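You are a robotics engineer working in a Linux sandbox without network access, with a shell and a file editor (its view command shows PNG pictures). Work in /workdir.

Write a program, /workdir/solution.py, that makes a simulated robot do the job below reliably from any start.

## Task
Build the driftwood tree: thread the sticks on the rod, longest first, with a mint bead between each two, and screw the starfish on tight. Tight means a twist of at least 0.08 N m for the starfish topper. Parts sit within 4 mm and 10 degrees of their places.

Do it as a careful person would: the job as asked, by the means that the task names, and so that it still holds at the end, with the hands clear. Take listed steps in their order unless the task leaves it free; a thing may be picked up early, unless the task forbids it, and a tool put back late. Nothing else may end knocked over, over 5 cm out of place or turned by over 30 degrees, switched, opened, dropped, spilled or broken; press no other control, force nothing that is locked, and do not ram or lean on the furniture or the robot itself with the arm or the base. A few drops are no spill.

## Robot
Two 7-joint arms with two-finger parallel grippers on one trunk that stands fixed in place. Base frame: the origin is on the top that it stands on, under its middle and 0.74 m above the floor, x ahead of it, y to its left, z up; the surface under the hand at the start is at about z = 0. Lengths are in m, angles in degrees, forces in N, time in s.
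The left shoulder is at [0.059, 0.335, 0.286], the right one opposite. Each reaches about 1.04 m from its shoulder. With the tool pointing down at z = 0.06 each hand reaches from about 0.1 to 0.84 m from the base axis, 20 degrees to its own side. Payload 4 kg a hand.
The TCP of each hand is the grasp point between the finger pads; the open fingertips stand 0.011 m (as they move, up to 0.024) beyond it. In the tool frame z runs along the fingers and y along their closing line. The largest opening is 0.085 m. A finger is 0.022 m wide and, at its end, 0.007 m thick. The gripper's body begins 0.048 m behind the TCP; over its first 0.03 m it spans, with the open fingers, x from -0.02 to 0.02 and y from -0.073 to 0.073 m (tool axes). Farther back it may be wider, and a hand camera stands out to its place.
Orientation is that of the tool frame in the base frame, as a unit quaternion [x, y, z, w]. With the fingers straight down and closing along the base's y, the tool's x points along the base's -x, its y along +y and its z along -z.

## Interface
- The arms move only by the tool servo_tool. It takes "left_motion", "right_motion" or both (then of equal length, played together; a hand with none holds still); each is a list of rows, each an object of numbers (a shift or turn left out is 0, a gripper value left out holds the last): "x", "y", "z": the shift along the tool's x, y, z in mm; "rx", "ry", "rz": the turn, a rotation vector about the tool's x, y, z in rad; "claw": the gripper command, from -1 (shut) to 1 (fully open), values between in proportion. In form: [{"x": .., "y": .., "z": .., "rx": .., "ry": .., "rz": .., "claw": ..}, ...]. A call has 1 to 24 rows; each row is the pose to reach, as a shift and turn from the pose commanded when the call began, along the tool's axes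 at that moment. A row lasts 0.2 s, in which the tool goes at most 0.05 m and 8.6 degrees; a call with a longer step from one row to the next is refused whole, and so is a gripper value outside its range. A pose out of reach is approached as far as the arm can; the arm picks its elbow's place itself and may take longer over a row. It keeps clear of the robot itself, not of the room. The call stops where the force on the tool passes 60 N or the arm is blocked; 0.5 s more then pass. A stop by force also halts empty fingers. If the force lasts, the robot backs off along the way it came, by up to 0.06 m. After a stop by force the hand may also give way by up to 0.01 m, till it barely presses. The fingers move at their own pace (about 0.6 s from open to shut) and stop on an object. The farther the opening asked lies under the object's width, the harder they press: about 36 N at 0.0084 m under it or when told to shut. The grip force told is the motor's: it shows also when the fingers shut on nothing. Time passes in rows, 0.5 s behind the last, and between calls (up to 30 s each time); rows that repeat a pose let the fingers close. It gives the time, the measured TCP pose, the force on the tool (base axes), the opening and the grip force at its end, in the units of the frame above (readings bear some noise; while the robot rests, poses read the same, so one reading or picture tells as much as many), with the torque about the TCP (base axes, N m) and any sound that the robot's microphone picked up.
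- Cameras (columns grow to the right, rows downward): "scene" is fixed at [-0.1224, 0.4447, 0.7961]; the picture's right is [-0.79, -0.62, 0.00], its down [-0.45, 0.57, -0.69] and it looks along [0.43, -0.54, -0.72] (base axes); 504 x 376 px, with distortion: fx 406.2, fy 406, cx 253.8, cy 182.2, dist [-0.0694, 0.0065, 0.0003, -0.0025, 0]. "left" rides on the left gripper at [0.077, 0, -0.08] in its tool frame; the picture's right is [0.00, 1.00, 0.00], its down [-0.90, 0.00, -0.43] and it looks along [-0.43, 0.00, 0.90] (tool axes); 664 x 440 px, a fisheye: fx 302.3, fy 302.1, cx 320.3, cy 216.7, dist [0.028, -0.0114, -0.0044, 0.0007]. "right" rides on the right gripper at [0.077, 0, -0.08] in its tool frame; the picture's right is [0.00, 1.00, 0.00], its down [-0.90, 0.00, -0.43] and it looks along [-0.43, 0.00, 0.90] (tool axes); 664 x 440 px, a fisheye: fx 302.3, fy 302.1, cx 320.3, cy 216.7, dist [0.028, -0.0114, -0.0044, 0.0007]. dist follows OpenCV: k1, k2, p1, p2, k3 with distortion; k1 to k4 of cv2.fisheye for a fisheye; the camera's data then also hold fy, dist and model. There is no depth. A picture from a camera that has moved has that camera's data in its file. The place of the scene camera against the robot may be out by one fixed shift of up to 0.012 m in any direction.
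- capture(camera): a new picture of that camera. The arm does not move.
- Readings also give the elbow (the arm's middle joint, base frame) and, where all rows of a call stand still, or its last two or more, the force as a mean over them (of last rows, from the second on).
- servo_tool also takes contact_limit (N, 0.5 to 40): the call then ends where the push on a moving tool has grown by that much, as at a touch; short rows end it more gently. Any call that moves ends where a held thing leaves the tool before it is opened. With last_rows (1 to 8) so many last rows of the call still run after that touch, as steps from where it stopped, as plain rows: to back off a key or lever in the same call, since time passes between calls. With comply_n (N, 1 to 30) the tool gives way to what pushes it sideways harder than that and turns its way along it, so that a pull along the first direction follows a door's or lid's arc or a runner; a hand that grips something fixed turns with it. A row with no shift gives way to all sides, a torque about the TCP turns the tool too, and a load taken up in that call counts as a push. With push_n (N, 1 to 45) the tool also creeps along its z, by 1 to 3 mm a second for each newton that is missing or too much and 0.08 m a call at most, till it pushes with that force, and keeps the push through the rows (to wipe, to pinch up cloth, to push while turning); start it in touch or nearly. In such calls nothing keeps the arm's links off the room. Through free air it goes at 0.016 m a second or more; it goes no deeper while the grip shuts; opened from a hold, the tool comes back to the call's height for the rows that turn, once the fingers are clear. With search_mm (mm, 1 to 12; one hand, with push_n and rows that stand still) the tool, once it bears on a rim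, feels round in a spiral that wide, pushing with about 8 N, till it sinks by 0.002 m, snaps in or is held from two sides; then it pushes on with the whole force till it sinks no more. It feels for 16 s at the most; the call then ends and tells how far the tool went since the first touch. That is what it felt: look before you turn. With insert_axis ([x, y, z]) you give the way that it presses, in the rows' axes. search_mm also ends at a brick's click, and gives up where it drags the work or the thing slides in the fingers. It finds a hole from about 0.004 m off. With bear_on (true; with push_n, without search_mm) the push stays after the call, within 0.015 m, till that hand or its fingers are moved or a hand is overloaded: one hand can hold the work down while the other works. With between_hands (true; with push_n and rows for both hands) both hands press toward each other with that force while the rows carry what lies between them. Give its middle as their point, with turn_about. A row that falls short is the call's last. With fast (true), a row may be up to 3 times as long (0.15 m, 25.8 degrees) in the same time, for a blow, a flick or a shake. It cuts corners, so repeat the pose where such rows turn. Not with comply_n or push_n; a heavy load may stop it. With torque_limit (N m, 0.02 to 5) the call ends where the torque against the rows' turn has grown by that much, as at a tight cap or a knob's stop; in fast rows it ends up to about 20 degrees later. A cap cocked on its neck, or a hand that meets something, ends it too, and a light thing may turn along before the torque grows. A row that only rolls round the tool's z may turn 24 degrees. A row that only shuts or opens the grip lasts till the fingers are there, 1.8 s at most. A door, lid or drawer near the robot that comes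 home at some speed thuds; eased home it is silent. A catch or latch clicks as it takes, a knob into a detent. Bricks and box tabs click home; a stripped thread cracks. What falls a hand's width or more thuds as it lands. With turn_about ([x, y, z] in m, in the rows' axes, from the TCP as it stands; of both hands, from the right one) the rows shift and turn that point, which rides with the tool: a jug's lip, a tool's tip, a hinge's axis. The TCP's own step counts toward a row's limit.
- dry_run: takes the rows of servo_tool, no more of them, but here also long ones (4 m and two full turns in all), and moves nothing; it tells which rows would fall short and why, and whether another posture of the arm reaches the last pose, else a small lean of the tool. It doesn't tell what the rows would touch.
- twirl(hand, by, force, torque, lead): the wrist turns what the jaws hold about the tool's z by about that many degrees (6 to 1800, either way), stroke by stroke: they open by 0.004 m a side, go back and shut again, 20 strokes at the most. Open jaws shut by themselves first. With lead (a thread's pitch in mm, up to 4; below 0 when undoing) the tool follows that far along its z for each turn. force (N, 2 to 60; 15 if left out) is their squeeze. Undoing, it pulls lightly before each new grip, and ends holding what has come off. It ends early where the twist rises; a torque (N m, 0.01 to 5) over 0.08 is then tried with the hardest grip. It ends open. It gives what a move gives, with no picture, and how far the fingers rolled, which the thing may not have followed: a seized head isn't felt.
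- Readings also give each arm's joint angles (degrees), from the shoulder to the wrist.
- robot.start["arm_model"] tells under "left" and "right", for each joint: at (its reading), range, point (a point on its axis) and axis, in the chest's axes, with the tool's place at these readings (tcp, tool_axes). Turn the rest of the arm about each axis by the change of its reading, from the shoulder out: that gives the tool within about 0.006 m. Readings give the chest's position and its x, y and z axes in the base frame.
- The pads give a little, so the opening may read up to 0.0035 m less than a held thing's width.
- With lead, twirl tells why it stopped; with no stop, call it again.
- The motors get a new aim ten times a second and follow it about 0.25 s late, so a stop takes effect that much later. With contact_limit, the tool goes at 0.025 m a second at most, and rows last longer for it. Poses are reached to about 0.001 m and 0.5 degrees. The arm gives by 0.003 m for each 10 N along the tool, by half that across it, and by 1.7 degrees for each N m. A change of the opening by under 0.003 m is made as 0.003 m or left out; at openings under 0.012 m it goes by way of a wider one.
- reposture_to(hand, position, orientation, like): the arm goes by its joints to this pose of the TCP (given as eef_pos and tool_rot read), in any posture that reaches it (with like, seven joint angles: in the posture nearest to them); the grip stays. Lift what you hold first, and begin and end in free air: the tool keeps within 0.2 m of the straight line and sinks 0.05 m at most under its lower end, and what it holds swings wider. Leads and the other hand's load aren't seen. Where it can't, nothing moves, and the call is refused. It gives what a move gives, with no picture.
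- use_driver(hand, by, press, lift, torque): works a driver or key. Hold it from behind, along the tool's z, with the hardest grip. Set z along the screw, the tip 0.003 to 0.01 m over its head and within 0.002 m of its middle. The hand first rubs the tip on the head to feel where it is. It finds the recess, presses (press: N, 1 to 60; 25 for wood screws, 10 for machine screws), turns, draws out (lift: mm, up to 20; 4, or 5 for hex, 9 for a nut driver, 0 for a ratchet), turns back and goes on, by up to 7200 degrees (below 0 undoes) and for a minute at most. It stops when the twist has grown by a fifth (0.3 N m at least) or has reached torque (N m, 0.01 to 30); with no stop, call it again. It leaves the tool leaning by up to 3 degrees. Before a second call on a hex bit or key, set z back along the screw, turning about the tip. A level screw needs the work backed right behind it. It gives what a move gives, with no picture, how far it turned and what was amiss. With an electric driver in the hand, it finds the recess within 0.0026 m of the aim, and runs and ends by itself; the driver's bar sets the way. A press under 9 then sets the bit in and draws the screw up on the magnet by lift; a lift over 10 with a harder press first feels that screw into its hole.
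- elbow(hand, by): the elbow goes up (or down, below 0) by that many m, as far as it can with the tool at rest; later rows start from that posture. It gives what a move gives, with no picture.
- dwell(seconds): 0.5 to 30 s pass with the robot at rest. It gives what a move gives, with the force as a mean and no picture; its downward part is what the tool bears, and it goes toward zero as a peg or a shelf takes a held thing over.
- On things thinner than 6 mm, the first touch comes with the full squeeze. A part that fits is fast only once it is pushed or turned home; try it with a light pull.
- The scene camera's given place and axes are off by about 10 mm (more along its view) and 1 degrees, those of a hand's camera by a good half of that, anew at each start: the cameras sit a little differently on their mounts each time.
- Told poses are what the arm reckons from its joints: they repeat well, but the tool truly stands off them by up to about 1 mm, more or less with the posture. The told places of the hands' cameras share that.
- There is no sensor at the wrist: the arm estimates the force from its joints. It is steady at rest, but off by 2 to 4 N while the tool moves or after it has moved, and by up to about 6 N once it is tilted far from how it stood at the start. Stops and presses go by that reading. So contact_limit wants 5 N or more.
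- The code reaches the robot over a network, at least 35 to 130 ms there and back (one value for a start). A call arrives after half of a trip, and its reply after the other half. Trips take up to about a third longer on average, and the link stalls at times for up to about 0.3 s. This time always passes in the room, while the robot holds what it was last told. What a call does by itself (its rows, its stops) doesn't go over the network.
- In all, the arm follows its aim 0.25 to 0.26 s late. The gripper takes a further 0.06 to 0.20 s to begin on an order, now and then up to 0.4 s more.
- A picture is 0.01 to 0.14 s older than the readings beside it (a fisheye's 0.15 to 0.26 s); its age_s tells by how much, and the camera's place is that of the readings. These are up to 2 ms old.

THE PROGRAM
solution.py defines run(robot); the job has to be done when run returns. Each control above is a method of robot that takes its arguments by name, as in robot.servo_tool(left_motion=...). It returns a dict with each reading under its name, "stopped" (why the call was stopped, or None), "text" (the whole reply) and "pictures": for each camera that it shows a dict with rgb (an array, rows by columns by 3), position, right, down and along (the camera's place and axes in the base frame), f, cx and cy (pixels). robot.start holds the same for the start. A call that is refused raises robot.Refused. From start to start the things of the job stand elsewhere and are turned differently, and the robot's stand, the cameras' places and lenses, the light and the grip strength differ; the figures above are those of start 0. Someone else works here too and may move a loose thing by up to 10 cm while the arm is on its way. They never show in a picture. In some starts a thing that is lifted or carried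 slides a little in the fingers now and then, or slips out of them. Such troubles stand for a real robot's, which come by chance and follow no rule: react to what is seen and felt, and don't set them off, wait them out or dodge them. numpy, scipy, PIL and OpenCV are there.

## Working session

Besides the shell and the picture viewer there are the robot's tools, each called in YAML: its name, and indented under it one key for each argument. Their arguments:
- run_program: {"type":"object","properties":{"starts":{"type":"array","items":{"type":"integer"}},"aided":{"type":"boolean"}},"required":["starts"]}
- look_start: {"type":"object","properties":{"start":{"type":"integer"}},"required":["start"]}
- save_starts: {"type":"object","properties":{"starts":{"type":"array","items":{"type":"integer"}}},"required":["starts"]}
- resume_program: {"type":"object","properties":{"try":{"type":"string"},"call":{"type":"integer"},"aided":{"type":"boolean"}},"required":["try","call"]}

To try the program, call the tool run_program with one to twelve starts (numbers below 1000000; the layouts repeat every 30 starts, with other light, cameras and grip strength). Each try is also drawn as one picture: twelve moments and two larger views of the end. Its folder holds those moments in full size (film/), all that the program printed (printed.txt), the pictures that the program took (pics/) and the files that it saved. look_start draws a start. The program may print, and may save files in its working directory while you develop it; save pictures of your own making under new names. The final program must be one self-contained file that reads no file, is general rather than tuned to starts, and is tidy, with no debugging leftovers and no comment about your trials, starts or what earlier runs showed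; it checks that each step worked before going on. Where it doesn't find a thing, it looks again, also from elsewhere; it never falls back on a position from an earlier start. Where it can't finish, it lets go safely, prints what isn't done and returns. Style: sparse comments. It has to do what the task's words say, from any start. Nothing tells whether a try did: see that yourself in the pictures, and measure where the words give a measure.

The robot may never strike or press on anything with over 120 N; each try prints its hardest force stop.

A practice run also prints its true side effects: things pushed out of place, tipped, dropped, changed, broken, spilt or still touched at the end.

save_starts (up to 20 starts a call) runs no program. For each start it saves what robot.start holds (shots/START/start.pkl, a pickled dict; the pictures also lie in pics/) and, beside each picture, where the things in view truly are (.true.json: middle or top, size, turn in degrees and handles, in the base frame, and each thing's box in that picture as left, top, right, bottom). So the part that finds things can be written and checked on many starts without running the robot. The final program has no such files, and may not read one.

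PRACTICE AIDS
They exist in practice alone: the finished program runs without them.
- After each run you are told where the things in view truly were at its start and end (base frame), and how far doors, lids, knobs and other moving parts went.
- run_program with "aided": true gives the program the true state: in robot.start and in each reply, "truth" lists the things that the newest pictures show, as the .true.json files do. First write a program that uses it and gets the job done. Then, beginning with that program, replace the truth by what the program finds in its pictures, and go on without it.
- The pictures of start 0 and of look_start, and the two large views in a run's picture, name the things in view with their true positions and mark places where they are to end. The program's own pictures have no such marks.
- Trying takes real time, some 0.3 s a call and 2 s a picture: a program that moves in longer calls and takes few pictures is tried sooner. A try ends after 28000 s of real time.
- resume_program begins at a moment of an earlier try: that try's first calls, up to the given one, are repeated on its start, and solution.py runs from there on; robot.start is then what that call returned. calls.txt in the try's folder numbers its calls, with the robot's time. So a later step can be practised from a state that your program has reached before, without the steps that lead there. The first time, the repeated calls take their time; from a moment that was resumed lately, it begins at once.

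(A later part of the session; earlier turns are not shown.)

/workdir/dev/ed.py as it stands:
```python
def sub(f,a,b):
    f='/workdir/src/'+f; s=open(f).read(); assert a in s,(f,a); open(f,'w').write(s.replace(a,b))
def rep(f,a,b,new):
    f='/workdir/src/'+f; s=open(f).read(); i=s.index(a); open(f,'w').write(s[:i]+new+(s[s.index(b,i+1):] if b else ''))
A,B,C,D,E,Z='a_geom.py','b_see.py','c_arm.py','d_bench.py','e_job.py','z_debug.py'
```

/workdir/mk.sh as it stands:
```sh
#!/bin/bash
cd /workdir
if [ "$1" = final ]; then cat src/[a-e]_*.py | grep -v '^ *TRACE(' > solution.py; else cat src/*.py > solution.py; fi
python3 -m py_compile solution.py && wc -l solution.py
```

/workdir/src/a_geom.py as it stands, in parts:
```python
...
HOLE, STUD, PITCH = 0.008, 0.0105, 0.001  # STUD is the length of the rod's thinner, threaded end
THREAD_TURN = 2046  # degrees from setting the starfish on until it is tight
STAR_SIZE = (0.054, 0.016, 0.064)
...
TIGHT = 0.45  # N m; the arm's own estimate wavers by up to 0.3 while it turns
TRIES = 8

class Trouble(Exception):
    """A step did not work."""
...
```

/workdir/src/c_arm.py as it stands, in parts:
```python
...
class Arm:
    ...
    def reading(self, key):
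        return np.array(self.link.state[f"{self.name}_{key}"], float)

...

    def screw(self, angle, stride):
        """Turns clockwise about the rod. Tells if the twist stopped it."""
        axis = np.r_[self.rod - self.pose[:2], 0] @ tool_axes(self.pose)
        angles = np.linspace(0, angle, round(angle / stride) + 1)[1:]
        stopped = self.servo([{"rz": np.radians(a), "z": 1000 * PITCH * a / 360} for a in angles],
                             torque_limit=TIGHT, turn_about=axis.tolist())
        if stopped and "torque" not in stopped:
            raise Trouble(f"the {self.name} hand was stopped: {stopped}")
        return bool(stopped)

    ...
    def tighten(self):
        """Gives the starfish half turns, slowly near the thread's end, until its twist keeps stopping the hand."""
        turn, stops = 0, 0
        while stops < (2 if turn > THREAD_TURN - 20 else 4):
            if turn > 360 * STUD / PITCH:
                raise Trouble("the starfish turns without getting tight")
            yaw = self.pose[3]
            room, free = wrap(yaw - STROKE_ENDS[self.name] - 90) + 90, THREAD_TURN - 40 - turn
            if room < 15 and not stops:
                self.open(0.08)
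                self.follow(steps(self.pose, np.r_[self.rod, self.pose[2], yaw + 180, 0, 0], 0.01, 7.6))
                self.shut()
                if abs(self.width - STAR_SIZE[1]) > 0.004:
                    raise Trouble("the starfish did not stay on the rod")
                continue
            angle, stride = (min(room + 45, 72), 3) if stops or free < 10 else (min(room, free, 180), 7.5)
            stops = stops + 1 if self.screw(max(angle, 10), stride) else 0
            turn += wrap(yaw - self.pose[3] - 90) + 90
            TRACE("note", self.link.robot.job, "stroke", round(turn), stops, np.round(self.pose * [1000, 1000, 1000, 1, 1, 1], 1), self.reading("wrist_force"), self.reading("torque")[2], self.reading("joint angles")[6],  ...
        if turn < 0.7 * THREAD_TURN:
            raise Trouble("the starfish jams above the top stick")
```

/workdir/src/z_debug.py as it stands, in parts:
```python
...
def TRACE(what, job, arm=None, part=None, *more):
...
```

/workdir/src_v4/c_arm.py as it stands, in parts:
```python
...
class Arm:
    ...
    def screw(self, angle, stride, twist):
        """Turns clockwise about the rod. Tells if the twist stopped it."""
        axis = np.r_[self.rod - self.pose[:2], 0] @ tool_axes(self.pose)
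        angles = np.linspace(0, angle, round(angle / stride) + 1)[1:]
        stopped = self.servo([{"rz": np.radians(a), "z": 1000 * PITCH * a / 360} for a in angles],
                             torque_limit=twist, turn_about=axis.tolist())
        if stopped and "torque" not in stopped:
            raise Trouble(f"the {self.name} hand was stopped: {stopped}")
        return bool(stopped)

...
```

run_program:
  starts: [121,123,124,125,126,127,129,130,132,133,135,137]
  aided: false

```text
start 121: the program ran to its end; ended at 888 s after 435 calls; force stops 0; side effects: none; picture: runs/032_start121/film.png
truly, at the start (base frame, m): driftwood stick middle [0.243, 0.245, 0.019], turned -88.0 degrees; mint barrel bead middle [0.308, -0.155, 0.02], turned -90.0 degrees; driftwood stick middle [0.187, -0.185, 0.019], turned -92.0 degrees; mint barrel bead middle [0.308, -0.21, 0.02], turned -90.0 degrees; driftwood stick middle [0.359, 0.235, 0.019], turned -93.0 degrees; mint barrel bead middle [0.308, -0.265, 0.02], turned -90.0 degrees; driftwood stick middle [0.183, 0.23, 0.019], turned -87.0 degrees; mint barrel bead middle [0.376, -0.167, 0.02], turned -179.0 degrees; driftwood stick middle [0.248, -0.205, 0.019], turned -86.0 degrees; mint barrel bead middle [0.363, -0.24, 0.02], turned -90.0 degrees; driftwood stick middle [0.301, 0.18, 0.019], turned -93.0 degrees; starfish topper middle [0.382, 0.032, 0.044], turned -72.0 degrees; driftwood tree leaflet middle [0.536, 0.041, 0.133], turned -90.0 degrees; slate tree foot middle [0.268, 0.03, 0.115], turned -90.0 degrees; driftwood project board middle [0.268, 0.03, 0.011], turned -90.0 degrees
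truly, at the end (base frame, m): driftwood stick middle [0.268, 0.03, 0.059], turned -84.0 degrees; mint barrel bead middle [0.268, 0.031, 0.073], turned -94.0 degrees; driftwood stick middle [0.266, 0.032, 0.087], turned -115.0 degrees; mint barrel bead middle [0.267, 0.031, 0.102], turned -95.0 degrees; driftwood stick middle [0.266, 0.031, 0.116], turned 109.0 degrees; driftwood stick middle [0.268, 0.031, 0.145], turned -101.0 degrees; mint barrel bead middle [0.268, 0.03, 0.131], turned 177.0 degrees; driftwood stick middle [0.268, 0.031, 0.174], turned -64.0 degrees; driftwood stick middle [0.267, 0.03, 0.203], turned -98.0 degrees; starfish topper middle [0.268, 0.031, 0.242], turned 94.0 degrees
Starting this step again, because the bead slipped out of the fingers.
The tree is built and the starfish is tight.

start 123: the program ran to its end; ended at 795 s after 376 calls; force stops 0; side effects: none; picture: runs/032_start123/film.png
truly, at the start (base frame, m): driftwood stick middle [0.293, 0.195, 0.019], turned -88.0 degrees; mint barrel bead middle [0.358, -0.205, 0.02], turned -90.0 degrees; driftwood stick middle [0.237, -0.235, 0.019], turned -92.0 degrees; mint barrel bead middle [0.358, -0.26, 0.02], turned -90.0 degrees; driftwood stick middle [0.409, 0.185, 0.019], turned -93.0 degrees; mint barrel bead middle [0.371, -0.332, 0.02], turned 2.0 degrees; driftwood stick middle [0.233, 0.18, 0.019], turned -87.0 degrees; mint barrel bead middle [0.413, -0.23, 0.02], turned -90.0 degrees; driftwood stick middle [0.298, -0.255, 0.019], turned -86.0 degrees; mint barrel bead middle [0.401, -0.289, 0.02], turned -169.0 degrees; driftwood stick middle [0.351, 0.13, 0.019], turned -93.0 degrees; starfish topper middle [0.43, -0.117, 0.044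], turned 176.0 degrees; driftwood tree leaflet middle [0.574, -0.038, 0.133], turned -90.0 degrees; slate tree foot middle [0.318, -0.02, 0.115], turned -90.0 degrees; driftwood project board middle [0.318, -0.02, 0.011], turned -90.0 degrees
truly, at the end (base frame, m): driftwood stick middle [0.319, -0.02, 0.059], turned -83.0 degrees; driftwood stick middle [0.317, -0.02, 0.087], turned -115.0 degrees; mint barrel bead middle [0.319, -0.02, 0.131], turned -93.0 degrees; driftwood stick middle [0.32, -0.02, 0.116], turned -71.0 degrees; mint barrel bead middle [0.319, -0.021, 0.189], turned 2.0 degrees; driftwood stick middle [0.318, -0.02, 0.145], turned -101.0 degrees; mint barrel bead middle [0.319, -0.021, 0.073], turned -97.0 degrees; driftwood stick middle [0.318, -0.021, 0.174], turned -64.0 degrees; driftwood stick middle [0.318, -0.021, 0.203], turned -98.0 degrees; starfish topper middle [0.318, -0.02, 0.242], turned -94.0 degrees
The tree is built and the starfish is tight.

start 124: the program ran to its end; ended at 946 s after 470 calls; force stops 0; side effects: none; picture: runs/032_start124/film.png
truly, at the start (base frame, m): driftwood stick middle [0.243, 0.245, 0.019], turned -88.0 degrees; mint barrel bead middle [0.308, -0.155, 0.02], turned -90.0 degrees; driftwood stick middle [0.187, -0.185, 0.019], turned -92.0 degrees; mint barrel bead middle [0.312, -0.22, 0.02], turned -146.0 degrees; driftwood stick middle [0.359, 0.235, 0.019], turned -93.0 degrees; mint barrel bead middle [0.308, -0.265, 0.02], turned -90.0 degrees; driftwood stick middle [0.183, 0.23, 0.019], turned -87.0 degrees; mint barrel bead middle [0.379, -0.186, 0.02], turned -177.0 degrees; driftwood stick middle [0.248, -0.205, 0.019], turned -86.0 degrees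; mint barrel bead middle [0.363, -0.24, 0.02], turned -90.0 degrees; driftwood stick middle [0.301, 0.18, 0.019], turned -93.0 degrees; starfish topper middle [0.381, -0.11, 0.044], turned 15.0 degrees; driftwood tree leaflet middle [0.532, 0.046, 0.133], turned -90.0 degrees; slate tree foot middle [0.268, 0.03, 0.115], turned -90.0 degrees; driftwood project board middle [0.268, 0.03, 0.011], turned -90.0 degrees
truly, at the end (base frame, m): driftwood stick middle [0.268, 0.031, 0.059], turned 97.0 degrees; driftwood stick middle [0.267, 0.031, 0.087], turned -116.0 degrees; mint barrel bead middle [0.268, 0.031, 0.189], turned -142.0 degrees; driftwood stick middle [0.267, 0.031, 0.116], turned 110.0 degrees; mint barrel bead middle [0.268, 0.031, 0.16], turned -91.0 degrees; driftwood stick middle [0.268, 0.03, 0.145], turned -101.0 degrees; mint barrel bead middle [0.268, 0.03, 0.102], turned -179.0 degrees; driftwood stick middle [0.267, 0.03, 0.174], turned -63.0 degrees; mint barrel bead middle [0.268, 0.031, 0.131], turned -90.0 degrees; driftwood stick middle [0.267, 0.03, 0.203], turned -98.0 degrees; starfish topper middle [0.268, 0.03, 0.242], turned 89.0 degrees
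Starting this step again, because the fingers met something beside the stick.
The tree is built and the starfish is tight.

start 125: the program ran to its end; ended at 890 s after 438 calls; force stops 0; side effects: none; picture: runs/032_start125/film.png
truly, at the start (base frame, m): driftwood stick middle [0.243, 0.245, 0.019], turned -88.0 degrees; mint barrel bead middle [0.308, -0.155, 0.02], turned -90.0 degrees; driftwood stick middle [0.187, -0.185, 0.019], turned -92.0 degrees; mint barrel bead middle [0.308, -0.21, 0.02], turned -90.0 degrees; driftwood stick middle [0.359, 0.235, 0.019], turned -93.0 degrees; mint barrel bead middle [0.308, -0.265, 0.02], turned -90.0 degrees; driftwood stick middle [0.183, 0.23, 0.019], turned -87.0 degrees; mint barrel bead middle [0.363, -0.18, 0.02], turned -90.0 degrees; driftwood stick middle [0.248, -0.205, 0.019], turned -86.0 degrees; mint barrel bead middle [0.363, -0.24, 0.02], turned -90.0 degrees; driftwood stick middle [0.301, 0.18, 0.019], turned -93.0 degrees; starfish topper middle [0.319, -0.062, 0.044], turned 4.0 degrees; driftwood tree leaflet middle [0.522, 0.022, 0.133], turned -88.0 degrees; slate tree foot middle [0.268, 0.03, 0.115], turned -90.0 degrees; driftwood project board middle [0.268, 0.03, 0.011], turned -90.0 degrees
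truly, at the end (base frame, m): driftwood stick middle [0.268, 0.029, 0.059], turned -84.0 degrees; driftwood stick middle [0.267, 0.03, 0.087], turned -115.0 degrees; driftwood stick middle [0.268, 0.03, 0.116], turned 110.0 degrees; mint barrel bead middle [0.269, 0.029, 0.189], turned -91.0 degrees; driftwood stick middle [0.269, 0.029, 0.145], turned -102.0 degrees; driftwood stick middle [0.268, 0.029, 0.174], turned -64.0 degrees; driftwood stick middle [0.269, 0.029, 0.203], turned -97.0 degrees; starfish topper middle [0.268, 0.03, 0.242], turned 96.0 degrees
The tree is built and the starfish is tight.

start 126: the program ran to its end; ended at 933 s after 454 calls; force stops 0; side effects: none; picture: runs/032_start126/film.png
truly, at the start (base frame, m): driftwood stick middle [0.243, 0.245, 0.019], turned -88.0 degrees; mint barrel bead middle [0.308, -0.155, 0.02], turned -90.0 degrees; driftwood stick middle [0.187, -0.185, 0.019], turned -92.0 degrees; mint barrel bead middle [0.308, -0.21, 0.02], turned -90.0 degrees; driftwood stick middle [0.359, 0.235, 0.019], turned -93.0 degrees; mint barrel bead middle [0.308, -0.265, 0.02], turned -90.0 degrees; driftwood stick middle [0.183, 0.23, 0.019], turned -87.0 degrees; mint barrel bead middle [0.363, -0.18, 0.02], turned -90.0 degrees; driftwood stick middle [0.248, -0.205, 0.019], turned -86.0 degrees; mint barrel bead middle [0.365, -0.231, 0.02], turned 77.0 degrees; driftwood stick middle [0.301, 0.18, 0.019], turned -93.0 degrees; starfish topper middle [0.365, 0.029, 0.044], turned 173.0 degrees; driftwood tree leaflet middle [0.523, 0.046, 0.133], turned -88.0 degrees; slate tree foot middle [0.268, 0.03, 0.115], turned -90.0 degrees; driftwood project board middle [0.268,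 0.03, 0.011], turned -90.0 degrees
truly, at the end (base frame, m): driftwood stick middle [0.268, 0.03, 0.059], turned -83.0 degrees; mint barrel bead middle [0.267, 0.03, 0.102], turned -93.0 degrees; driftwood stick middle [0.267, 0.031, 0.087], turned -114.0 degrees; mint barrel bead middle [0.268, 0.03, 0.16], turned -98.0 degrees; driftwood stick middle [0.267, 0.029, 0.116], turned 110.0 degrees; mint barrel bead middle [0.268, 0.03, 0.189], turned -95.0 degrees; driftwood stick middle [0.268, 0.031, 0.145], turned -101.0 degrees; driftwood stick middle [0.268, 0.03, 0.174], turned -63.0 degrees; driftwood stick middle [0.267, 0.03, 0.203], turned -97.0 degrees; starfish topper middle [0.268, 0.03, 0.242], turned -95.0 degrees
Starting this step again, because the fingers met something beside the stick.
The tree is built and the starfish is tight.

start 127: the program ran to its end; ended at 798 s after 365 calls; force stops 0; side effects: none; picture: runs/032_start127/film.png
truly, at the start (base frame, m): driftwood stick middle [0.243, 0.245, 0.019], turned -88.0 degrees; mint barrel bead middle [0.308, -0.155, 0.02], turned -90.0 degrees; driftwood stick middle [0.187, -0.185, 0.019], turned -92.0 degrees; mint barrel bead middle [0.308, -0.21, 0.02], turned -90.0 degrees; driftwood stick middle [0.367, 0.213, 0.019], turned -75.0 degrees; mint barrel bead middle [0.308, -0.265, 0.02], turned -90.0 degrees; driftwood stick middle [0.183, 0.23, 0.019], turned -87.0 degrees; mint barrel bead middle [0.363, -0.18, 0.02], turned -90.0 degrees; driftwood stick middle [0.256, -0.191, 0.019], turned 79.0 degrees; mint barrel bead middle [0.363, -0.24, 0.02], turned -90.0 degrees; driftwood stick middle [0.301, 0.18, 0.019], turned -93.0 degrees; starfish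 topper middle [0.36, -0.089, 0.044], turned -36.0 degrees; driftwood tree leaflet middle [0.526, 0.044, 0.133], turned -87.0 degrees; slate tree foot middle [0.268, 0.03, 0.115], turned -90.0 degrees; driftwood project board middle [0.268, 0.03, 0.011], turned -90.0 degrees
truly, at the end (base frame, m): driftwood stick middle [0.268, 0.03, 0.059], turned -83.0 degrees; driftwood stick middle [0.267, 0.03, 0.087], turned -114.0 degrees; driftwood stick middle [0.27, 0.03, 0.116], turned -70.0 degrees; driftwood stick middle [0.269, 0.03, 0.145], turned -101.0 degrees; driftwood stick middle [0.269, 0.029, 0.174], turned 117.0 degrees; driftwood stick middle [0.268, 0.03, 0.203], turned -98.0 degrees; starfish topper middle [0.269, 0.03, 0.242], turned 81.0 degrees
The tree is built and the starfish is tight.

start 129: the program ran to its end; ended at 958 s after 451 calls; force stops 0; side effects: none; picture: runs/032_start129/film.png
truly, at the start (base frame, m): driftwood stick middle [0.243, 0.195, 0.019], turned -88.0 degrees; mint barrel bead middle [0.308, -0.205, 0.02], turned -90.0 degrees; driftwood stick middle [0.187, -0.235, 0.019], turned -92.0 degrees; mint barrel bead middle [0.316, -0.265, 0.02], turned -173.0 degrees; driftwood stick middle [0.359, 0.185, 0.019], turned -93.0 degrees; mint barrel bead middle [0.308, -0.315, 0.02], turned -90.0 degrees; driftwood stick middle [0.183, 0.18, 0.019], turned -87.0 degrees; mint barrel bead middle [0.367, -0.24, 0.02], turned 127.0 degrees; driftwood stick middle [0.248, -0.255, 0.019], turned -86.0 degrees; mint barrel bead middle [0.363, -0.29, 0.02], turned -90.0 degrees; driftwood stick middle [0.301, 0.13, 0.019], turned -93.0 degrees; starfish topper middle [0.351, -0.069, 0.044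], turned -94.0 degrees; driftwood tree leaflet middle [0.513, -0.036, 0.133], turned -91.0 degrees; slate tree foot middle [0.268, -0.02, 0.115], turned -90.0 degrees; driftwood project board middle [0.268, -0.02, 0.011], turned -90.0 degrees
truly, at the end (base frame, m): driftwood stick middle [0.268, -0.021, 0.059], turned -82.0 degrees; mint barrel bead middle [0.268, -0.02, 0.073], turned -98.0 degrees; driftwood stick middle [0.268, -0.02, 0.087], turned -115.0 degrees; mint barrel bead middle [0.268, -0.021, 0.16], turned -172.0 degrees; driftwood stick middle [0.268, -0.021, 0.116], turned 110.0 degrees; mint barrel bead middle [0.269, -0.02, 0.131], turned -95.0 degrees; driftwood stick middle [0.269, -0.021, 0.145], turned -101.0 degrees; mint barrel bead middle [0.269, -0.021, 0.189], turned 126.0 degrees; driftwood stick middle [0.269, -0.02, 0.174], turned -64.0 degrees; driftwood stick middle [0.269, -0.021, 0.203], turned -98.0 degrees; starfish topper middle [0.268, -0.021, 0.242], turned 98.0 degrees
Starting this step again, because the stick is not between the fingers.
The tree is built and the starfish is tight.

start 130: the program ran to its end; ended at 813 s after 383 calls; force stops 0; side effects: none; picture: runs/032_start130/film.png
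truly, at the start (base frame, m): driftwood stick middle [0.243, 0.245, 0.019], turned -88.0 degrees; mint barrel bead middle [0.297, -0.136, 0.02], turned -12.0 degrees; driftwood stick middle [0.187, -0.185, 0.019], turned -92.0 degrees; mint barrel bead middle [0.308, -0.21, 0.02], turned -90.0 degrees; driftwood stick middle [0.359, 0.235, 0.019], turned -93.0 degrees; mint barrel bead middle [0.308, -0.265, 0.02], turned -90.0 degrees; driftwood stick middle [0.164, 0.197, 0.019], turned 78.0 degrees; mint barrel bead middle [0.363, -0.18, 0.02], turned -90.0 degrees; driftwood stick middle [0.248, -0.205, 0.019], turned -86.0 degrees; mint barrel bead middle [0.363, -0.24, 0.02], turned -90.0 degrees; driftwood stick middle [0.301, 0.18, 0.019], turned -93.0 degrees; starfish topper middle [0.346, -0.048, 0.044], turned 5.0 degrees; driftwood tree leaflet middle [0.517, 0.065, 0.133], turned -91.0 degrees; slate tree foot middle [0.268, 0.03, 0.115], turned -90.0 degrees; driftwood project board middle [0.268, 0.03, 0.011], turned -90.0 degrees
truly, at the end (base frame, m): driftwood stick middle [0.269, 0.031, 0.059], turned -84.0 degrees; mint barrel bead middle [0.268, 0.031, 0.102], turned -11.0 degrees; driftwood stick middle [0.267, 0.03, 0.087], turned -115.0 degrees; mint barrel bead middle [0.268, 0.031, 0.131], turned -93.0 degrees; driftwood stick middle [0.267, 0.029, 0.116], turned 109.0 degrees; mint barrel bead middle [0.268, 0.03, 0.189], turned -93.0 degrees; driftwood stick middle [0.268, 0.031, 0.145], turned 81.0 degrees; driftwood stick middle [0.268, 0.031, 0.174], turned -64.0 degrees; mint barrel bead middle [0.268, 0.031, 0.16], turned -84.0 degrees; driftwood stick middle [0.268, 0.03, 0.203], turned -98.0 degrees; starfish topper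 middle [0.268, 0.031, 0.242], turned 95.0 degrees
The tree is built and the starfish is tight.

start 132: the program ran to its end; ended at 1002 s after 488 calls; force stops 0; side effects: none; picture: runs/032_start132/film.png
truly, at the start (base frame, m): driftwood stick middle [0.343, 0.145, 0.019], turned -88.0 degrees; mint barrel bead middle [0.408, -0.255, 0.02], turned -90.0 degrees; driftwood stick middle [0.287, -0.285, 0.019], turned -92.0 degrees; mint barrel bead middle [0.42, -0.317, 0.02], turned 28.0 degrees; driftwood stick middle [0.459, 0.135, 0.019], turned -93.0 degrees; mint barrel bead middle [0.408, -0.365, 0.02], turned -90.0 degrees; driftwood stick middle [0.283, 0.13, 0.019], turned -87.0 degrees; mint barrel bead middle [0.463, -0.28, 0.02], turned -90.0 degrees; driftwood stick middle [0.348, -0.305, 0.019], turned -86.0 degrees; mint barrel bead middle [0.472, -0.334, 0.02], turned -36.0 degrees; driftwood stick middle [0.401, 0.08, 0.019], turned -93.0 degrees; starfish topper middle [0.46, -0.183, 0.044], turned -3.0 degrees; driftwood tree leaflet middle [0.623, -0.033, 0.133], turned -92.0 degrees; slate tree foot middle [0.368, -0.07, 0.115], turned -90.0 degrees; driftwood project board middle [0.368, -0.07, 0.011], turned -90.0 degrees
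truly, at the end (base frame, m): driftwood stick middle [0.368, -0.069, 0.059], turned -83.0 degrees; driftwood stick middle [0.368, -0.07, 0.087], turned -115.0 degrees; mint barrel bead middle [0.369, -0.07, 0.16], turned 26.0 degrees; driftwood stick middle [0.368, -0.069, 0.116], turned -70.0 degrees; mint barrel bead middle [0.368, -0.07, 0.073], turned -90.0 degrees; driftwood stick middle [0.368, -0.069, 0.145], turned -101.0 degrees; mint barrel bead middle [0.368, -0.07, 0.189], turned -92.0 degrees; driftwood stick middle [0.367, -0.07, 0.174], turned -63.0 degrees; mint barrel bead middle [0.368, -0.069, 0.131], turned -36.0 degrees; driftwood stick middle [0.367, -0.07, 0.203], turned -98.0 degrees; starfish topper middle [0.368, -0.07, 0.242], turned 91.0 degrees
Starting this step again, because the right hand has no clear way.
Starting this step again, because the stick is not between the fingers.
The tree is built and the starfish is tight.

start 133: the program ran to its end; ended at 938 s after 463 calls; force stops 0; side effects: none; picture: runs/032_start133/film.png
truly, at the start (base frame, m): driftwood stick middle [0.251, 0.151, 0.019], turned 87.0 degrees; mint barrel bead middle [0.297, -0.22, 0.02], turned -71.0 degrees; driftwood stick middle [0.187, -0.235, 0.019], turned -92.0 degrees; mint barrel bead middle [0.308, -0.26, 0.02], turned -90.0 degrees; driftwood stick middle [0.359, 0.185, 0.019], turned -93.0 degrees; mint barrel bead middle [0.308, -0.315, 0.02], turned -90.0 degrees; driftwood stick middle [0.183, 0.18, 0.019], turned -87.0 degrees; mint barrel bead middle [0.361, -0.212, 0.02], turned 39.0 degrees; driftwood stick middle [0.248, -0.255, 0.019], turned -86.0 degrees; mint barrel bead middle [0.363, -0.29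, 0.02], turned -90.0 degrees; driftwood stick middle [0.301, 0.13, 0.019], turned -93.0 degrees; starfish topper middle [0.332, -0.163, 0.044], turned -22.0 degrees; driftwood tree leaflet middle [0.514, -0.051, 0.133], turned -90.0 degrees; slate tree foot middle [0.268, -0.02, 0.115], turned -90.0 degrees; driftwood project board middle [0.268, -0.02, 0.011], turned -90.0 degrees
truly, at the end (base frame, m): driftwood stick middle [0.269, -0.02, 0.059], turned 96.0 degrees; mint barrel bead middle [0.267, -0.021, 0.189], turned -72.0 degrees; driftwood stick middle [0.266, -0.02, 0.087], turned -115.0 degrees; mint barrel bead middle [0.268, -0.02, 0.16], turned -91.0 degrees; driftwood stick middle [0.266, -0.021, 0.116], turned 109.0 degrees; driftwood stick middle [0.268, -0.021, 0.145], turned -101.0 degrees; driftwood stick middle [0.267, -0.02, 0.174], turned -64.0 degrees; driftwood stick middle [0.268, -0.02, 0.203], turned -99.0 degrees; starfish topper middle [0.268, -0.02, 0.242], turned 76.0 degrees
Starting this step again, because the bead is not between the fingers.
The tree is built and the starfish is tight.

start 135: the program ran to its end; ended at 1005 s after 489 calls; force stops 0; side effects: none; picture: runs/032_start135/film.png
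truly, at the start (base frame, m): driftwood stick middle [0.243, 0.245, 0.019], turned -88.0 degrees; mint barrel bead middle [0.308, -0.155, 0.02], turned -90.0 degrees; driftwood stick middle [0.173, -0.171, 0.019], turned -69.0 degrees; mint barrel bead middle [0.308, -0.21, 0.02], turned -90.0 degrees; driftwood stick middle [0.359, 0.235, 0.019], turned -93.0 degrees; mint barrel bead middle [0.308, -0.265, 0.02], turned -90.0 degrees; driftwood stick middle [0.163, 0.228, 0.019], turned 55.0 degrees; mint barrel bead middle [0.363, -0.18, 0.02], turned -90.0 degrees; driftwood stick middle [0.248, -0.205, 0.019], turned -86.0 degrees; mint barrel bead middle [0.363, -0.24, 0.02], turned -90.0 degrees; driftwood stick middle [0.301, 0.18, 0.019], turned -93.0 degrees; starfish topper middle [0.382, -0.125, 0.044], turned -81.0 degrees; driftwood tree leaflet middle [0.526, 0.03, 0.133], turned -91.0 degrees; slate tree foot middle [0.268, 0.03, 0.115], turned -90.0 degrees; driftwood project board middle [0.268, 0.03, 0.011], turned -90.0 degrees
truly, at the end (base frame, m): driftwood stick middle [0.268, 0.03, 0.059], turned -84.0 degrees; driftwood stick middle [0.27, 0.03, 0.087], turned 66.0 degrees; driftwood stick middle [0.267, 0.031, 0.116], turned 110.0 degrees; driftwood stick middle [0.267, 0.03, 0.145], turned -101.0 degrees; mint barrel bead middle [0.268, 0.03, 0.189], turned -61.0 degrees; driftwood stick middle [0.269, 0.03, 0.174], turned -63.0 degrees; driftwood stick middle [0.268, 0.03, 0.203], turned -96.0 degrees; starfish topper middle [0.268, 0.03, 0.242], turned 102.0 degrees
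The tree is built and the starfish is tight.

start 137: the program ran to its end; ended at 796 s after 393 calls; force stops 0; side effects: none; picture: runs/032_start137/film.png
truly, at the start (base frame, m): driftwood stick middle [0.293, 0.245, 0.019], turned -88.0 degrees; mint barrel bead middle [0.358, -0.155, 0.02], turned -90.0 degrees; driftwood stick middle [0.237, -0.185, 0.019], turned -92.0 degrees; mint barrel bead middle [0.369, -0.213, 0.02], turned -159.0 degrees; driftwood stick middle [0.409, 0.235, 0.019], turned -93.0 degrees; mint barrel bead middle [0.358, -0.265, 0.02], turned -90.0 degrees; driftwood stick middle [0.233, 0.23, 0.019], turned -87.0 degrees; mint barrel bead middle [0.413, -0.18, 0.02], turned -90.0 degrees; driftwood stick middle [0.298, -0.205, 0.019], turned -86.0 degrees; mint barrel bead middle [0.425, -0.244, 0.02], turned -167.0 degrees; driftwood stick middle [0.351, 0.18, 0.019], turned -93.0 degrees; starfish topper middle [0.416, 0.017, 0.044], turned -107.0 degrees; driftwood tree leaflet middle [0.575, -0.024, 0.133], turned -92.0 degrees; slate tree foot middle [0.318, 0.03, 0.115], turned -90.0 degrees; driftwood project board middle [0.318, 0.03, 0.011], turned -90.0 degrees
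truly, at the end (base frame, m): driftwood stick middle [0.318, 0.03, 0.059], turned -84.0 degrees; mint barrel bead middle [0.318, 0.031, 0.073], turned -94.0 degrees; driftwood stick middle [0.317, 0.031, 0.087], turned -116.0 degrees; driftwood stick middle [0.317, 0.031, 0.116], turned 109.0 degrees; mint barrel bead middle [0.318, 0.031, 0.131], turned -77.0 degrees; driftwood stick middle [0.318, 0.03, 0.145], turned -101.0 degrees; mint barrel bead middle [0.318, 0.03, 0.189], turned -91.0 degrees; driftwood stick middle [0.318, 0.03, 0.174], turned -65.0 degrees; mint barrel bead middle [0.318, 0.031, 0.102], turned -162.0 degrees; driftwood stick middle [0.318, 0.03, 0.203], turned -98.0 degrees; starfish topper middle [0.318, 0.03, 0.242], turned 90.0 degrees
The tree is built and the starfish is tight.
```

```bash
cd /workdir && cp solution.py final_v2.py && cp -r src src_v5
```

```text
(no output)
```

```bash
cd /workdir/dev && cat > /tmp/e.py <<'EOF'
from ed import *
sub(A,'THREAD_TURN = 2046','THREAD_TURN = 2053')
sub(A,'TRIES = 8','WIND_UP = 15  # degrees that the pads give under that twist\nTRIES = 8')
sub(C,'def screw(self, angle, stride):','def screw(self, angle, stride, twist=TIGHT):')
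sub(C,'torque_limit=TIGHT','torque_limit=twist')
sub(C,'''            raise Trouble("the starfish jams above the top stick")
''','''            raise Trouble("the starfish jams above the top stick")
        to_front = THREAD_TURN + WIND_UP - turn
        if 3 < to_front < 45:
            self.screw(to_front, 3, twist=2 * TIGHT)
            TRACE("note", self.link.robot.job, "stroke last", to_front, self.link.state["stopped"], self.reading("torque")[2], [(t["centre"][2], t["yaw"]) for t in self.link.state.get("truth", []) if "star" in t["name"]])
''')
sub(C,'THREAD_TURN - 20 else','THREAD_TURN - 25 else')
sub(C,'THREAD_TURN - 40 - turn','THREAD_TURN - 45 - turn')
EOF
PYTHONPATH=. python3 /tmp/e.py; cd ..; ./mk.sh; grep -n "capture" runs/032_start132/calls.txt | head -30 | cut -d: -f2 | tr '\n' ';'
```

```text
1706 solution.py
4 6.2 s capture;7 25.1 s capture;11 30.6 s capture;13 33.4 s capture;16 36.7 s capture;20 41.7 s capture;32 64.4 s capture;34 67.5 s capture;37 70.7 s capture;40 74.3 s capture;46 100.3 s capture;50 106.3 s capture;77 166.8 s capture;81 172.8 s capture;98 216.2 s capture;102 222.2 s capture;116 254.0 s capture;120 260.3 s capture;144 312.9 s capture;148 318.9 s capture;171 367.4 s capture;175 373.4 s capture;194 411.9 s capture;197 414.9 s capture;200 417.8 s capture;204 423.8 s capture;207 427.2 s capture;210 430.1 s capture;216 448.9 s capture;220 454.9 s capture;
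```

run_program:
  starts: [132,135,138,140]
  aided: true

```text
start 132: the program ran to its end; ended at 938 s after 475 calls; force stops 0; side effects: none; picture: runs/033_start132/film.png
truly, at the start (base frame, m): driftwood stick middle [0.343, 0.145, 0.019], turned -88.0 degrees; mint barrel bead middle [0.408, -0.255, 0.02], turned -90.0 degrees; driftwood stick middle [0.287, -0.285, 0.019], turned -92.0 degrees; mint barrel bead middle [0.42, -0.317, 0.02], turned 28.0 degrees; driftwood stick middle [0.459, 0.135, 0.019], turned -93.0 degrees; mint barrel bead middle [0.408, -0.365, 0.02], turned -90.0 degrees; driftwood stick middle [0.283, 0.13, 0.019], turned -87.0 degrees; mint barrel bead middle [0.463, -0.28, 0.02], turned -90.0 degrees; driftwood stick middle [0.348, -0.305, 0.019], turned -86.0 degrees; mint barrel bead middle [0.472, -0.334, 0.02], turned -36.0 degrees; driftwood stick middle [0.401, 0.08, 0.019], turned -93.0 degrees; starfish topper middle [0.46, -0.183, 0.044], turned -3.0 degrees; driftwood tree leaflet middle [0.623, -0.033, 0.133], turned -92.0 degrees; slate tree foot middle [0.368, -0.07, 0.115], turned -90.0 degrees; driftwood project board middle [0.368, -0.07, 0.011], turned -90.0 degrees
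truly, at the end (base frame, m): driftwood stick middle [0.368, -0.069, 0.059], turned -83.0 degrees; driftwood stick middle [0.367, -0.069, 0.087], turned -115.0 degrees; mint barrel bead middle [0.368, -0.069, 0.131], turned 17.0 degrees; driftwood stick middle [0.368, -0.069, 0.116], turned -70.0 degrees; mint barrel bead middle [0.368, -0.07, 0.073], turned -90.0 degrees; driftwood stick middle [0.369, -0.07, 0.145], turned -101.0 degrees; mint barrel bead middle [0.368, -0.069, 0.159], turned -90.0 degrees; driftwood stick middle [0.369, -0.069, 0.174], turned -62.0 degrees; driftwood stick middle [0.401, 0.08, 0.019], turned -93.0 degrees; starfish topper middle [0.46, -0.183, 0.044], turned -3.0 degrees
  #469 TROUBLE no hand can bring the bead to the rod
Not done: 2 of 11 sticks and beads, and the starfish, because no hand can bring the bead to the rod.

start 135: the program ran to its end; ended at 1015 s after 479 calls; force stops 0; side effects: none; picture: runs/033_start135/film.png
truly, at the start (base frame, m): driftwood stick middle [0.243, 0.245, 0.019], turned -88.0 degrees; mint barrel bead middle [0.308, -0.155, 0.02], turned -90.0 degrees; driftwood stick middle [0.173, -0.171, 0.019], turned -69.0 degrees; mint barrel bead middle [0.308, -0.21, 0.02], turned -90.0 degrees; driftwood stick middle [0.359, 0.235, 0.019], turned -93.0 degrees; mint barrel bead middle [0.308, -0.265, 0.02], turned -90.0 degrees; driftwood stick middle [0.163, 0.228, 0.019], turned 55.0 degrees; mint barrel bead middle [0.363, -0.18, 0.02], turned -90.0 degrees; driftwood stick middle [0.248, -0.205, 0.019], turned -86.0 degrees; mint barrel bead middle [0.363, -0.24, 0.02], turned -90.0 degrees; driftwood stick middle [0.301, 0.18, 0.019], turned -93.0 degrees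; starfish topper middle [0.382, -0.125, 0.044], turned -81.0 degrees; driftwood tree leaflet middle [0.526, 0.03, 0.133], turned -91.0 degrees; slate tree foot middle [0.268, 0.03, 0.115], turned -90.0 degrees; driftwood project board middle [0.268, 0.03, 0.011], turned -90.0 degrees
truly, at the end (base frame, m): driftwood stick middle [0.267, 0.03, 0.059], turned -83.0 degrees; mint barrel bead middle [0.268, 0.03, 0.16], turned -111.0 degrees; driftwood stick middle [0.269, 0.029, 0.087], turned 65.0 degrees; driftwood stick middle [0.267, 0.029, 0.116], turned 109.0 degrees; driftwood stick middle [0.267, 0.03, 0.145], turned 79.0 degrees; mint barrel bead middle [0.268, 0.03, 0.189], turned -64.0 degrees; driftwood stick middle [0.268, 0.03, 0.174], turned -64.0 degrees; driftwood stick middle [0.268, 0.03, 0.203], turned -97.0 degrees; starfish topper middle [0.268, 0.03, 0.242], turned 93.0 degrees
  #472 stroke last 4.158013386970197 None 0.69 [(0.242, 93.0)]
The tree is built and the starfish is tight.

start 138: the program ran to its end; ended at 1584 s after 839 calls; force stops 0; side effects: none; picture: runs/033_start138/film.png
truly, at the start (base frame, m): driftwood stick middle [0.243, 0.245, 0.019], turned -88.0 degrees; mint barrel bead middle [0.308, -0.155, 0.02], turned -90.0 degrees; driftwood stick middle [0.187, -0.185, 0.019], turned -92.0 degrees; mint barrel bead middle [0.308, -0.21, 0.02], turned -90.0 degrees; driftwood stick middle [0.349, 0.227, 0.019], turned -90.0 degrees; mint barrel bead middle [0.308, -0.265, 0.02], turned -90.0 degrees; driftwood stick middle [0.183, 0.23, 0.019], turned -87.0 degrees; mint barrel bead middle [0.363, -0.18, 0.02], turned -90.0 degrees; driftwood stick middle [0.257, -0.196, 0.019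], turned -106.0 degrees; mint barrel bead middle [0.363, -0.24, 0.02], turned -90.0 degrees; driftwood stick middle [0.301, 0.18, 0.019], turned -93.0 degrees; starfish topper middle [0.427, 0.076, 0.027], turned -100.0 degrees; driftwood tree leaflet middle [0.528, 0.03, 0.133], turned -90.0 degrees; slate tree foot middle [0.268, 0.03, 0.115], turned -90.0 degrees; driftwood project board middle [0.268, 0.03, 0.011], turned -90.0 degrees
truly, at the end (base frame, m): driftwood stick middle [0.267, 0.029, 0.059], turned -84.0 degrees; driftwood stick middle [0.267, 0.03, 0.087], turned -115.0 degrees; driftwood stick middle [0.269, 0.031, 0.116], turned -72.0 degrees; driftwood stick middle [0.268, 0.029, 0.145], turned -101.0 degrees; driftwood stick middle [0.268, 0.029, 0.174], turned -65.0 degrees; driftwood stick middle [0.267, 0.03, 0.203], turned -99.0 degrees; starfish topper middle [0.268, 0.03, 0.242], turned 82.0 degrees
  #833 stroke 2077 2 [ 268.2   29.4  244.  -113.7    0.3   -0. ] [ 1.5 -0.2 -1. ] -0.13 2.7 [(0.242, 82.0)]
The tree is built and the starfish is tight.

start 140: the program ran to its end; ended at 1348 s after 708 calls; force stops 0; side effects: none; picture: runs/033_start140/film.png
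truly, at the start (base frame, m): driftwood stick middle [0.293, 0.245, 0.019], turned -88.0 degrees; mint barrel bead middle [0.358, -0.155, 0.02], turned -90.0 degrees; driftwood stick middle [0.237, -0.185, 0.019], turned -92.0 degrees; mint barrel bead middle [0.358, -0.21, 0.02], turned -90.0 degrees; driftwood stick middle [0.409, 0.235, 0.019], turned -93.0 degrees; mint barrel bead middle [0.358, -0.265, 0.02], turned -90.0 degrees; driftwood stick middle [0.216, 0.22, 0.019], turned 61.0 degrees; mint barrel bead middle [0.413, -0.18, 0.02], turned -90.0 degrees; driftwood stick middle [0.298, -0.205, 0.019], turned -86.0 degrees; mint barrel bead middle [0.413, -0.24, 0.02], turned -90.0 degrees; driftwood stick middle [0.348, 0.165, 0.019], turned 110.0 degrees; starfish topper middle [0.48, -0.122, 0.025], turned 79.0 degrees; driftwood tree leaflet middle [0.583, 0.026, 0.133], turned -90.0 degrees; slate tree foot middle [0.318, 0.03, 0.115], turned -90.0 degrees; driftwood project board middle [0.318, 0.03, 0.011], turned -90.0 degrees
truly, at the end (base frame, m): driftwood stick middle [0.318, 0.031, 0.059], turned -83.0 degrees; driftwood stick middle [0.317, 0.031, 0.087], turned -116.0 degrees; mint barrel bead middle [0.319, 0.03, 0.131], turned -91.0 degrees; driftwood stick middle [0.317, 0.029, 0.116], turned 109.0 degrees; mint barrel bead middle [0.318, 0.03, 0.16], turned -91.0 degrees; driftwood stick middle [0.319, 0.03, 0.145], turned 80.0 degrees; mint barrel bead middle [0.319, 0.03, 0.102], turned -91.0 degrees; driftwood stick middle [0.318, 0.03, 0.174], turned -65.0 degrees; mint barrel bead middle [0.319, 0.03, 0.189], turned -91.0 degrees; driftwood stick middle [0.318, 0.029, 0.203], turned 83.0 degrees; starfish topper middle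 [0.318, 0.03, 0.242], turned 94.0 degrees
  #703 stroke last 18.413570444599372 None 0.56 [(0.242, 94.0)]
The tree is built and the starfish is tight.
```

```bash
cd /workdir; for d in runs/033*; do echo == $d; grep -E "^\{|fan|TURN|turned|TROUBLE|CRASH|heard|rim|RESCUE" $d/out.txt | cut -c1-150; grep stroke $d/out.txt | tail -4 | cut -c1-170; done; grep -B3 -A3 "no clear" runs/033*/out.txt | cut -c1-200
```

```text
== runs/033_start132
  #122 TROUBLE the bead is not between the fingers
  #148 fan [0, 0] true [-1, -1]
  #221 TROUBLE the right hand has no clear way
  #247 fan [0, 0, 0] true [-1, -1, 0]
  #307 TROUBLE no hand can bring the bead to the rod
  #331 fan [0, 0, 0, 0, -2] true [-1, -1, 0, -1, 0]
  #331 TROUBLE no hand can bring the bead to the rod
  #356 fan [0, 0, 0, 0, 0] true [-1, -1, 0, -1, 0]
  #356 TROUBLE no hand can bring the bead to the rod
  #379 fan [0, 0, 0, 2, -2] true [-1, -1, 0, -1, 0]
  #379 TROUBLE no hand can bring the bead to the rod
  #399 fan [0, 0, 0, 0, 0] true [-1, -1, 0, -1, 0]
  #399 TROUBLE no hand can bring the bead to the rod
  #422 fan [0, 0, 0, 0, 0] true [-1, -1, 0, -1, 0]
  #422 TROUBLE no hand can bring the bead to the rod
  #445 fan [0, 0, 0, 0, -4] true [-1, -1, 0, -1, 0]
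  #445 TROUBLE no hand can bring the bead to the rod
  #469 fan [0, 0, 0, 0, 0] true [-1, -1, 0, -1, 0]
  #469 TROUBLE no hand can bring the bead to the rod
== runs/033_start135
  #93 RESCUE stick 0.165 left [112.  -0.   0.] 0.025 roll 0
  #148 fan [0] true [0]
  #256 RESCUE stick 0.115 right [-124.    5.    0.] 0.025 roll 0
  #267 TROUBLE the stick slipped out of the fingers
  #293 fan [0, 0, 0] true [0, 0, -1]
  #424 rim -0.9 sunk 2.8 
  #466 stroke 2007 0 [268.2  30.2 243.3 135.3  -0.2  -0.1] [1.  0.3 1.3] -0.13 -96.5 [(0.242, 146.0)]
  #470 stroke 2063 1 [ 267.9   31.2  243.4 -100.5   -0.2    0.1] [-0.1 -0.5  0.7] -0.09 19.7 [(0.242, 96.0)]
  #471 stroke 2064 2 [ 267.9   31.4  243.4 -101.4   -0.2    0.1] [-0.6 -0.6  1.5] -0.23 18.8 [(0.242, 94.0)]
  #472 stroke last 4.158013386970197 None 0.69 [(0.242, 93.0)]
== runs/033_start138
  #71 RESCUE starfish 0.054 right [177. -35.  11.] 0.035 roll 90
  #95 TROUBLE the starfish slipped out of the fingers
  #140 RESCUE starfish 0.054 right [-7. 15.  0.] 0.054 roll 90
  #153 TROUBLE the fingers missed the starfish
  #203 RESCUE starfish 0.054 right [-7. 15. -0.] 0.054 roll 90
  #218 TROUBLE the fingers missed the starfish
  #268 RESCUE starfish 0.054 right [176. -15.   0.] 0.054 roll 90
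  #277 TROUBLE the fingers missed the starfish
  #335 RESCUE starfish 0.054 right [-180.  -15.    0.] 0.054 roll 90
  #344 TROUBLE the fingers missed the starfish
  #398 RESCUE starfish 0.054 right [-180.  -15.    0.] 0.054 roll 90
  #463 RESCUE starfish 0.054 right [-65.  30.  -7.] 0.035 roll 0
  #783 rim 0.1 sunk 2.9 
  #824 stroke 1828 0 [268.3  29.3 244.2 135.4   0.1   0. ] [ 1.3 -0.2  0.5] -0.05 -100.3 [(0.242, -44.0)]
  #828 stroke 2008 0 [268.5  28.9 243.7 135.3  -0.    0.1] [ 0.1 -0.3 -0.7] -0.1 -100.6 [(0.242, 136.0)]
  #832 stroke 2069 1 [ 268.2   29.4  244.  -105.5    0.3    0. ] [ 1.5  2.5 -0.2] -0.27 10.4 [(0.242, 90.0)]
  #833 stroke 2077 2 [ 268.2   29.4  244.  -113.7    0.3   -0. ] [ 1.5 -0.2 -1. ] -0.13 2.7 [(0.242, 82.0)]
== runs/033_start140
  #73 RESCUE starfish 0.054 right [ -2.  34. -13.] 0.035 roll 90
  #145 RESCUE starfish 0.054 right [162. -10.   0.] 0.035 roll 90
  #151 TROUBLE the fingers met something beside the starfish
  #198 RESCUE starfish 0.054 right [162.  -0.   0.] 0.054 roll 90
  #259 RESCUE starfish 0.054 right [147. -15.   0.] 0.035 roll 90
  #322 RESCUE starfish 0.054 left [-76.  45.   3.] 0.035 roll 0
  #652 rim 0.2 sunk 2.9 
  #697 stroke 2008 0 [317.5  29.7 243.1 135.4  -0.3   0. ] [-0.6  1.4 -0.2] 0.1 -93.2 [(0.242, 138.0)]
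  #701 stroke 2048 1 [317.5  29.4 243.2 -84.9  -0.2  -0.2] [-0.5  0.1 -0.5] -0.09 35.4 [(0.242, 111.0)]
  #702 stroke 2050 2 [317.4  29.5 243.2 -86.6  -0.2  -0.2] [-0.5 -0.4 -1.2] -0.3 33.7 [(0.242, 109.0)]
  #703 stroke last 18.413570444599372 None 0.56 [(0.242, 94.0)]
runs/033_start132/out.txt-  #218 lowered tip -95.7 seat -0.7 [ 1.1 -0.7  0. ]
runs/033_start132/out.txt-  #218 held: true-est [ 2.2 -0.4  0.7] yaw - tilt 1
runs/033_start132/out.txt-  #220 PLAN 6 stick right [ -87.   26. -100.] 451.7
runs/033_start132/out.txt:  #221 TROUBLE the right hand has no clear way
runs/033_start132/out.txt:Starting this step again, because the right hand has no clear way.
runs/033_start132/out.txt-  #247 fan [0, 0, 0] true [-1, -1, 0]
runs/033_start132/out.txt-  fit starfish [ 458.9 -183.3   44. ] [-3.  0.  0.] True misfit 0.09
runs/033_start132/out.txt-  #247 stock bea22(-5,-96) bea22(95,-209) sta54(92,-112) sti65(33,150) sti90(-19,-234) sti115(-84,199)
```

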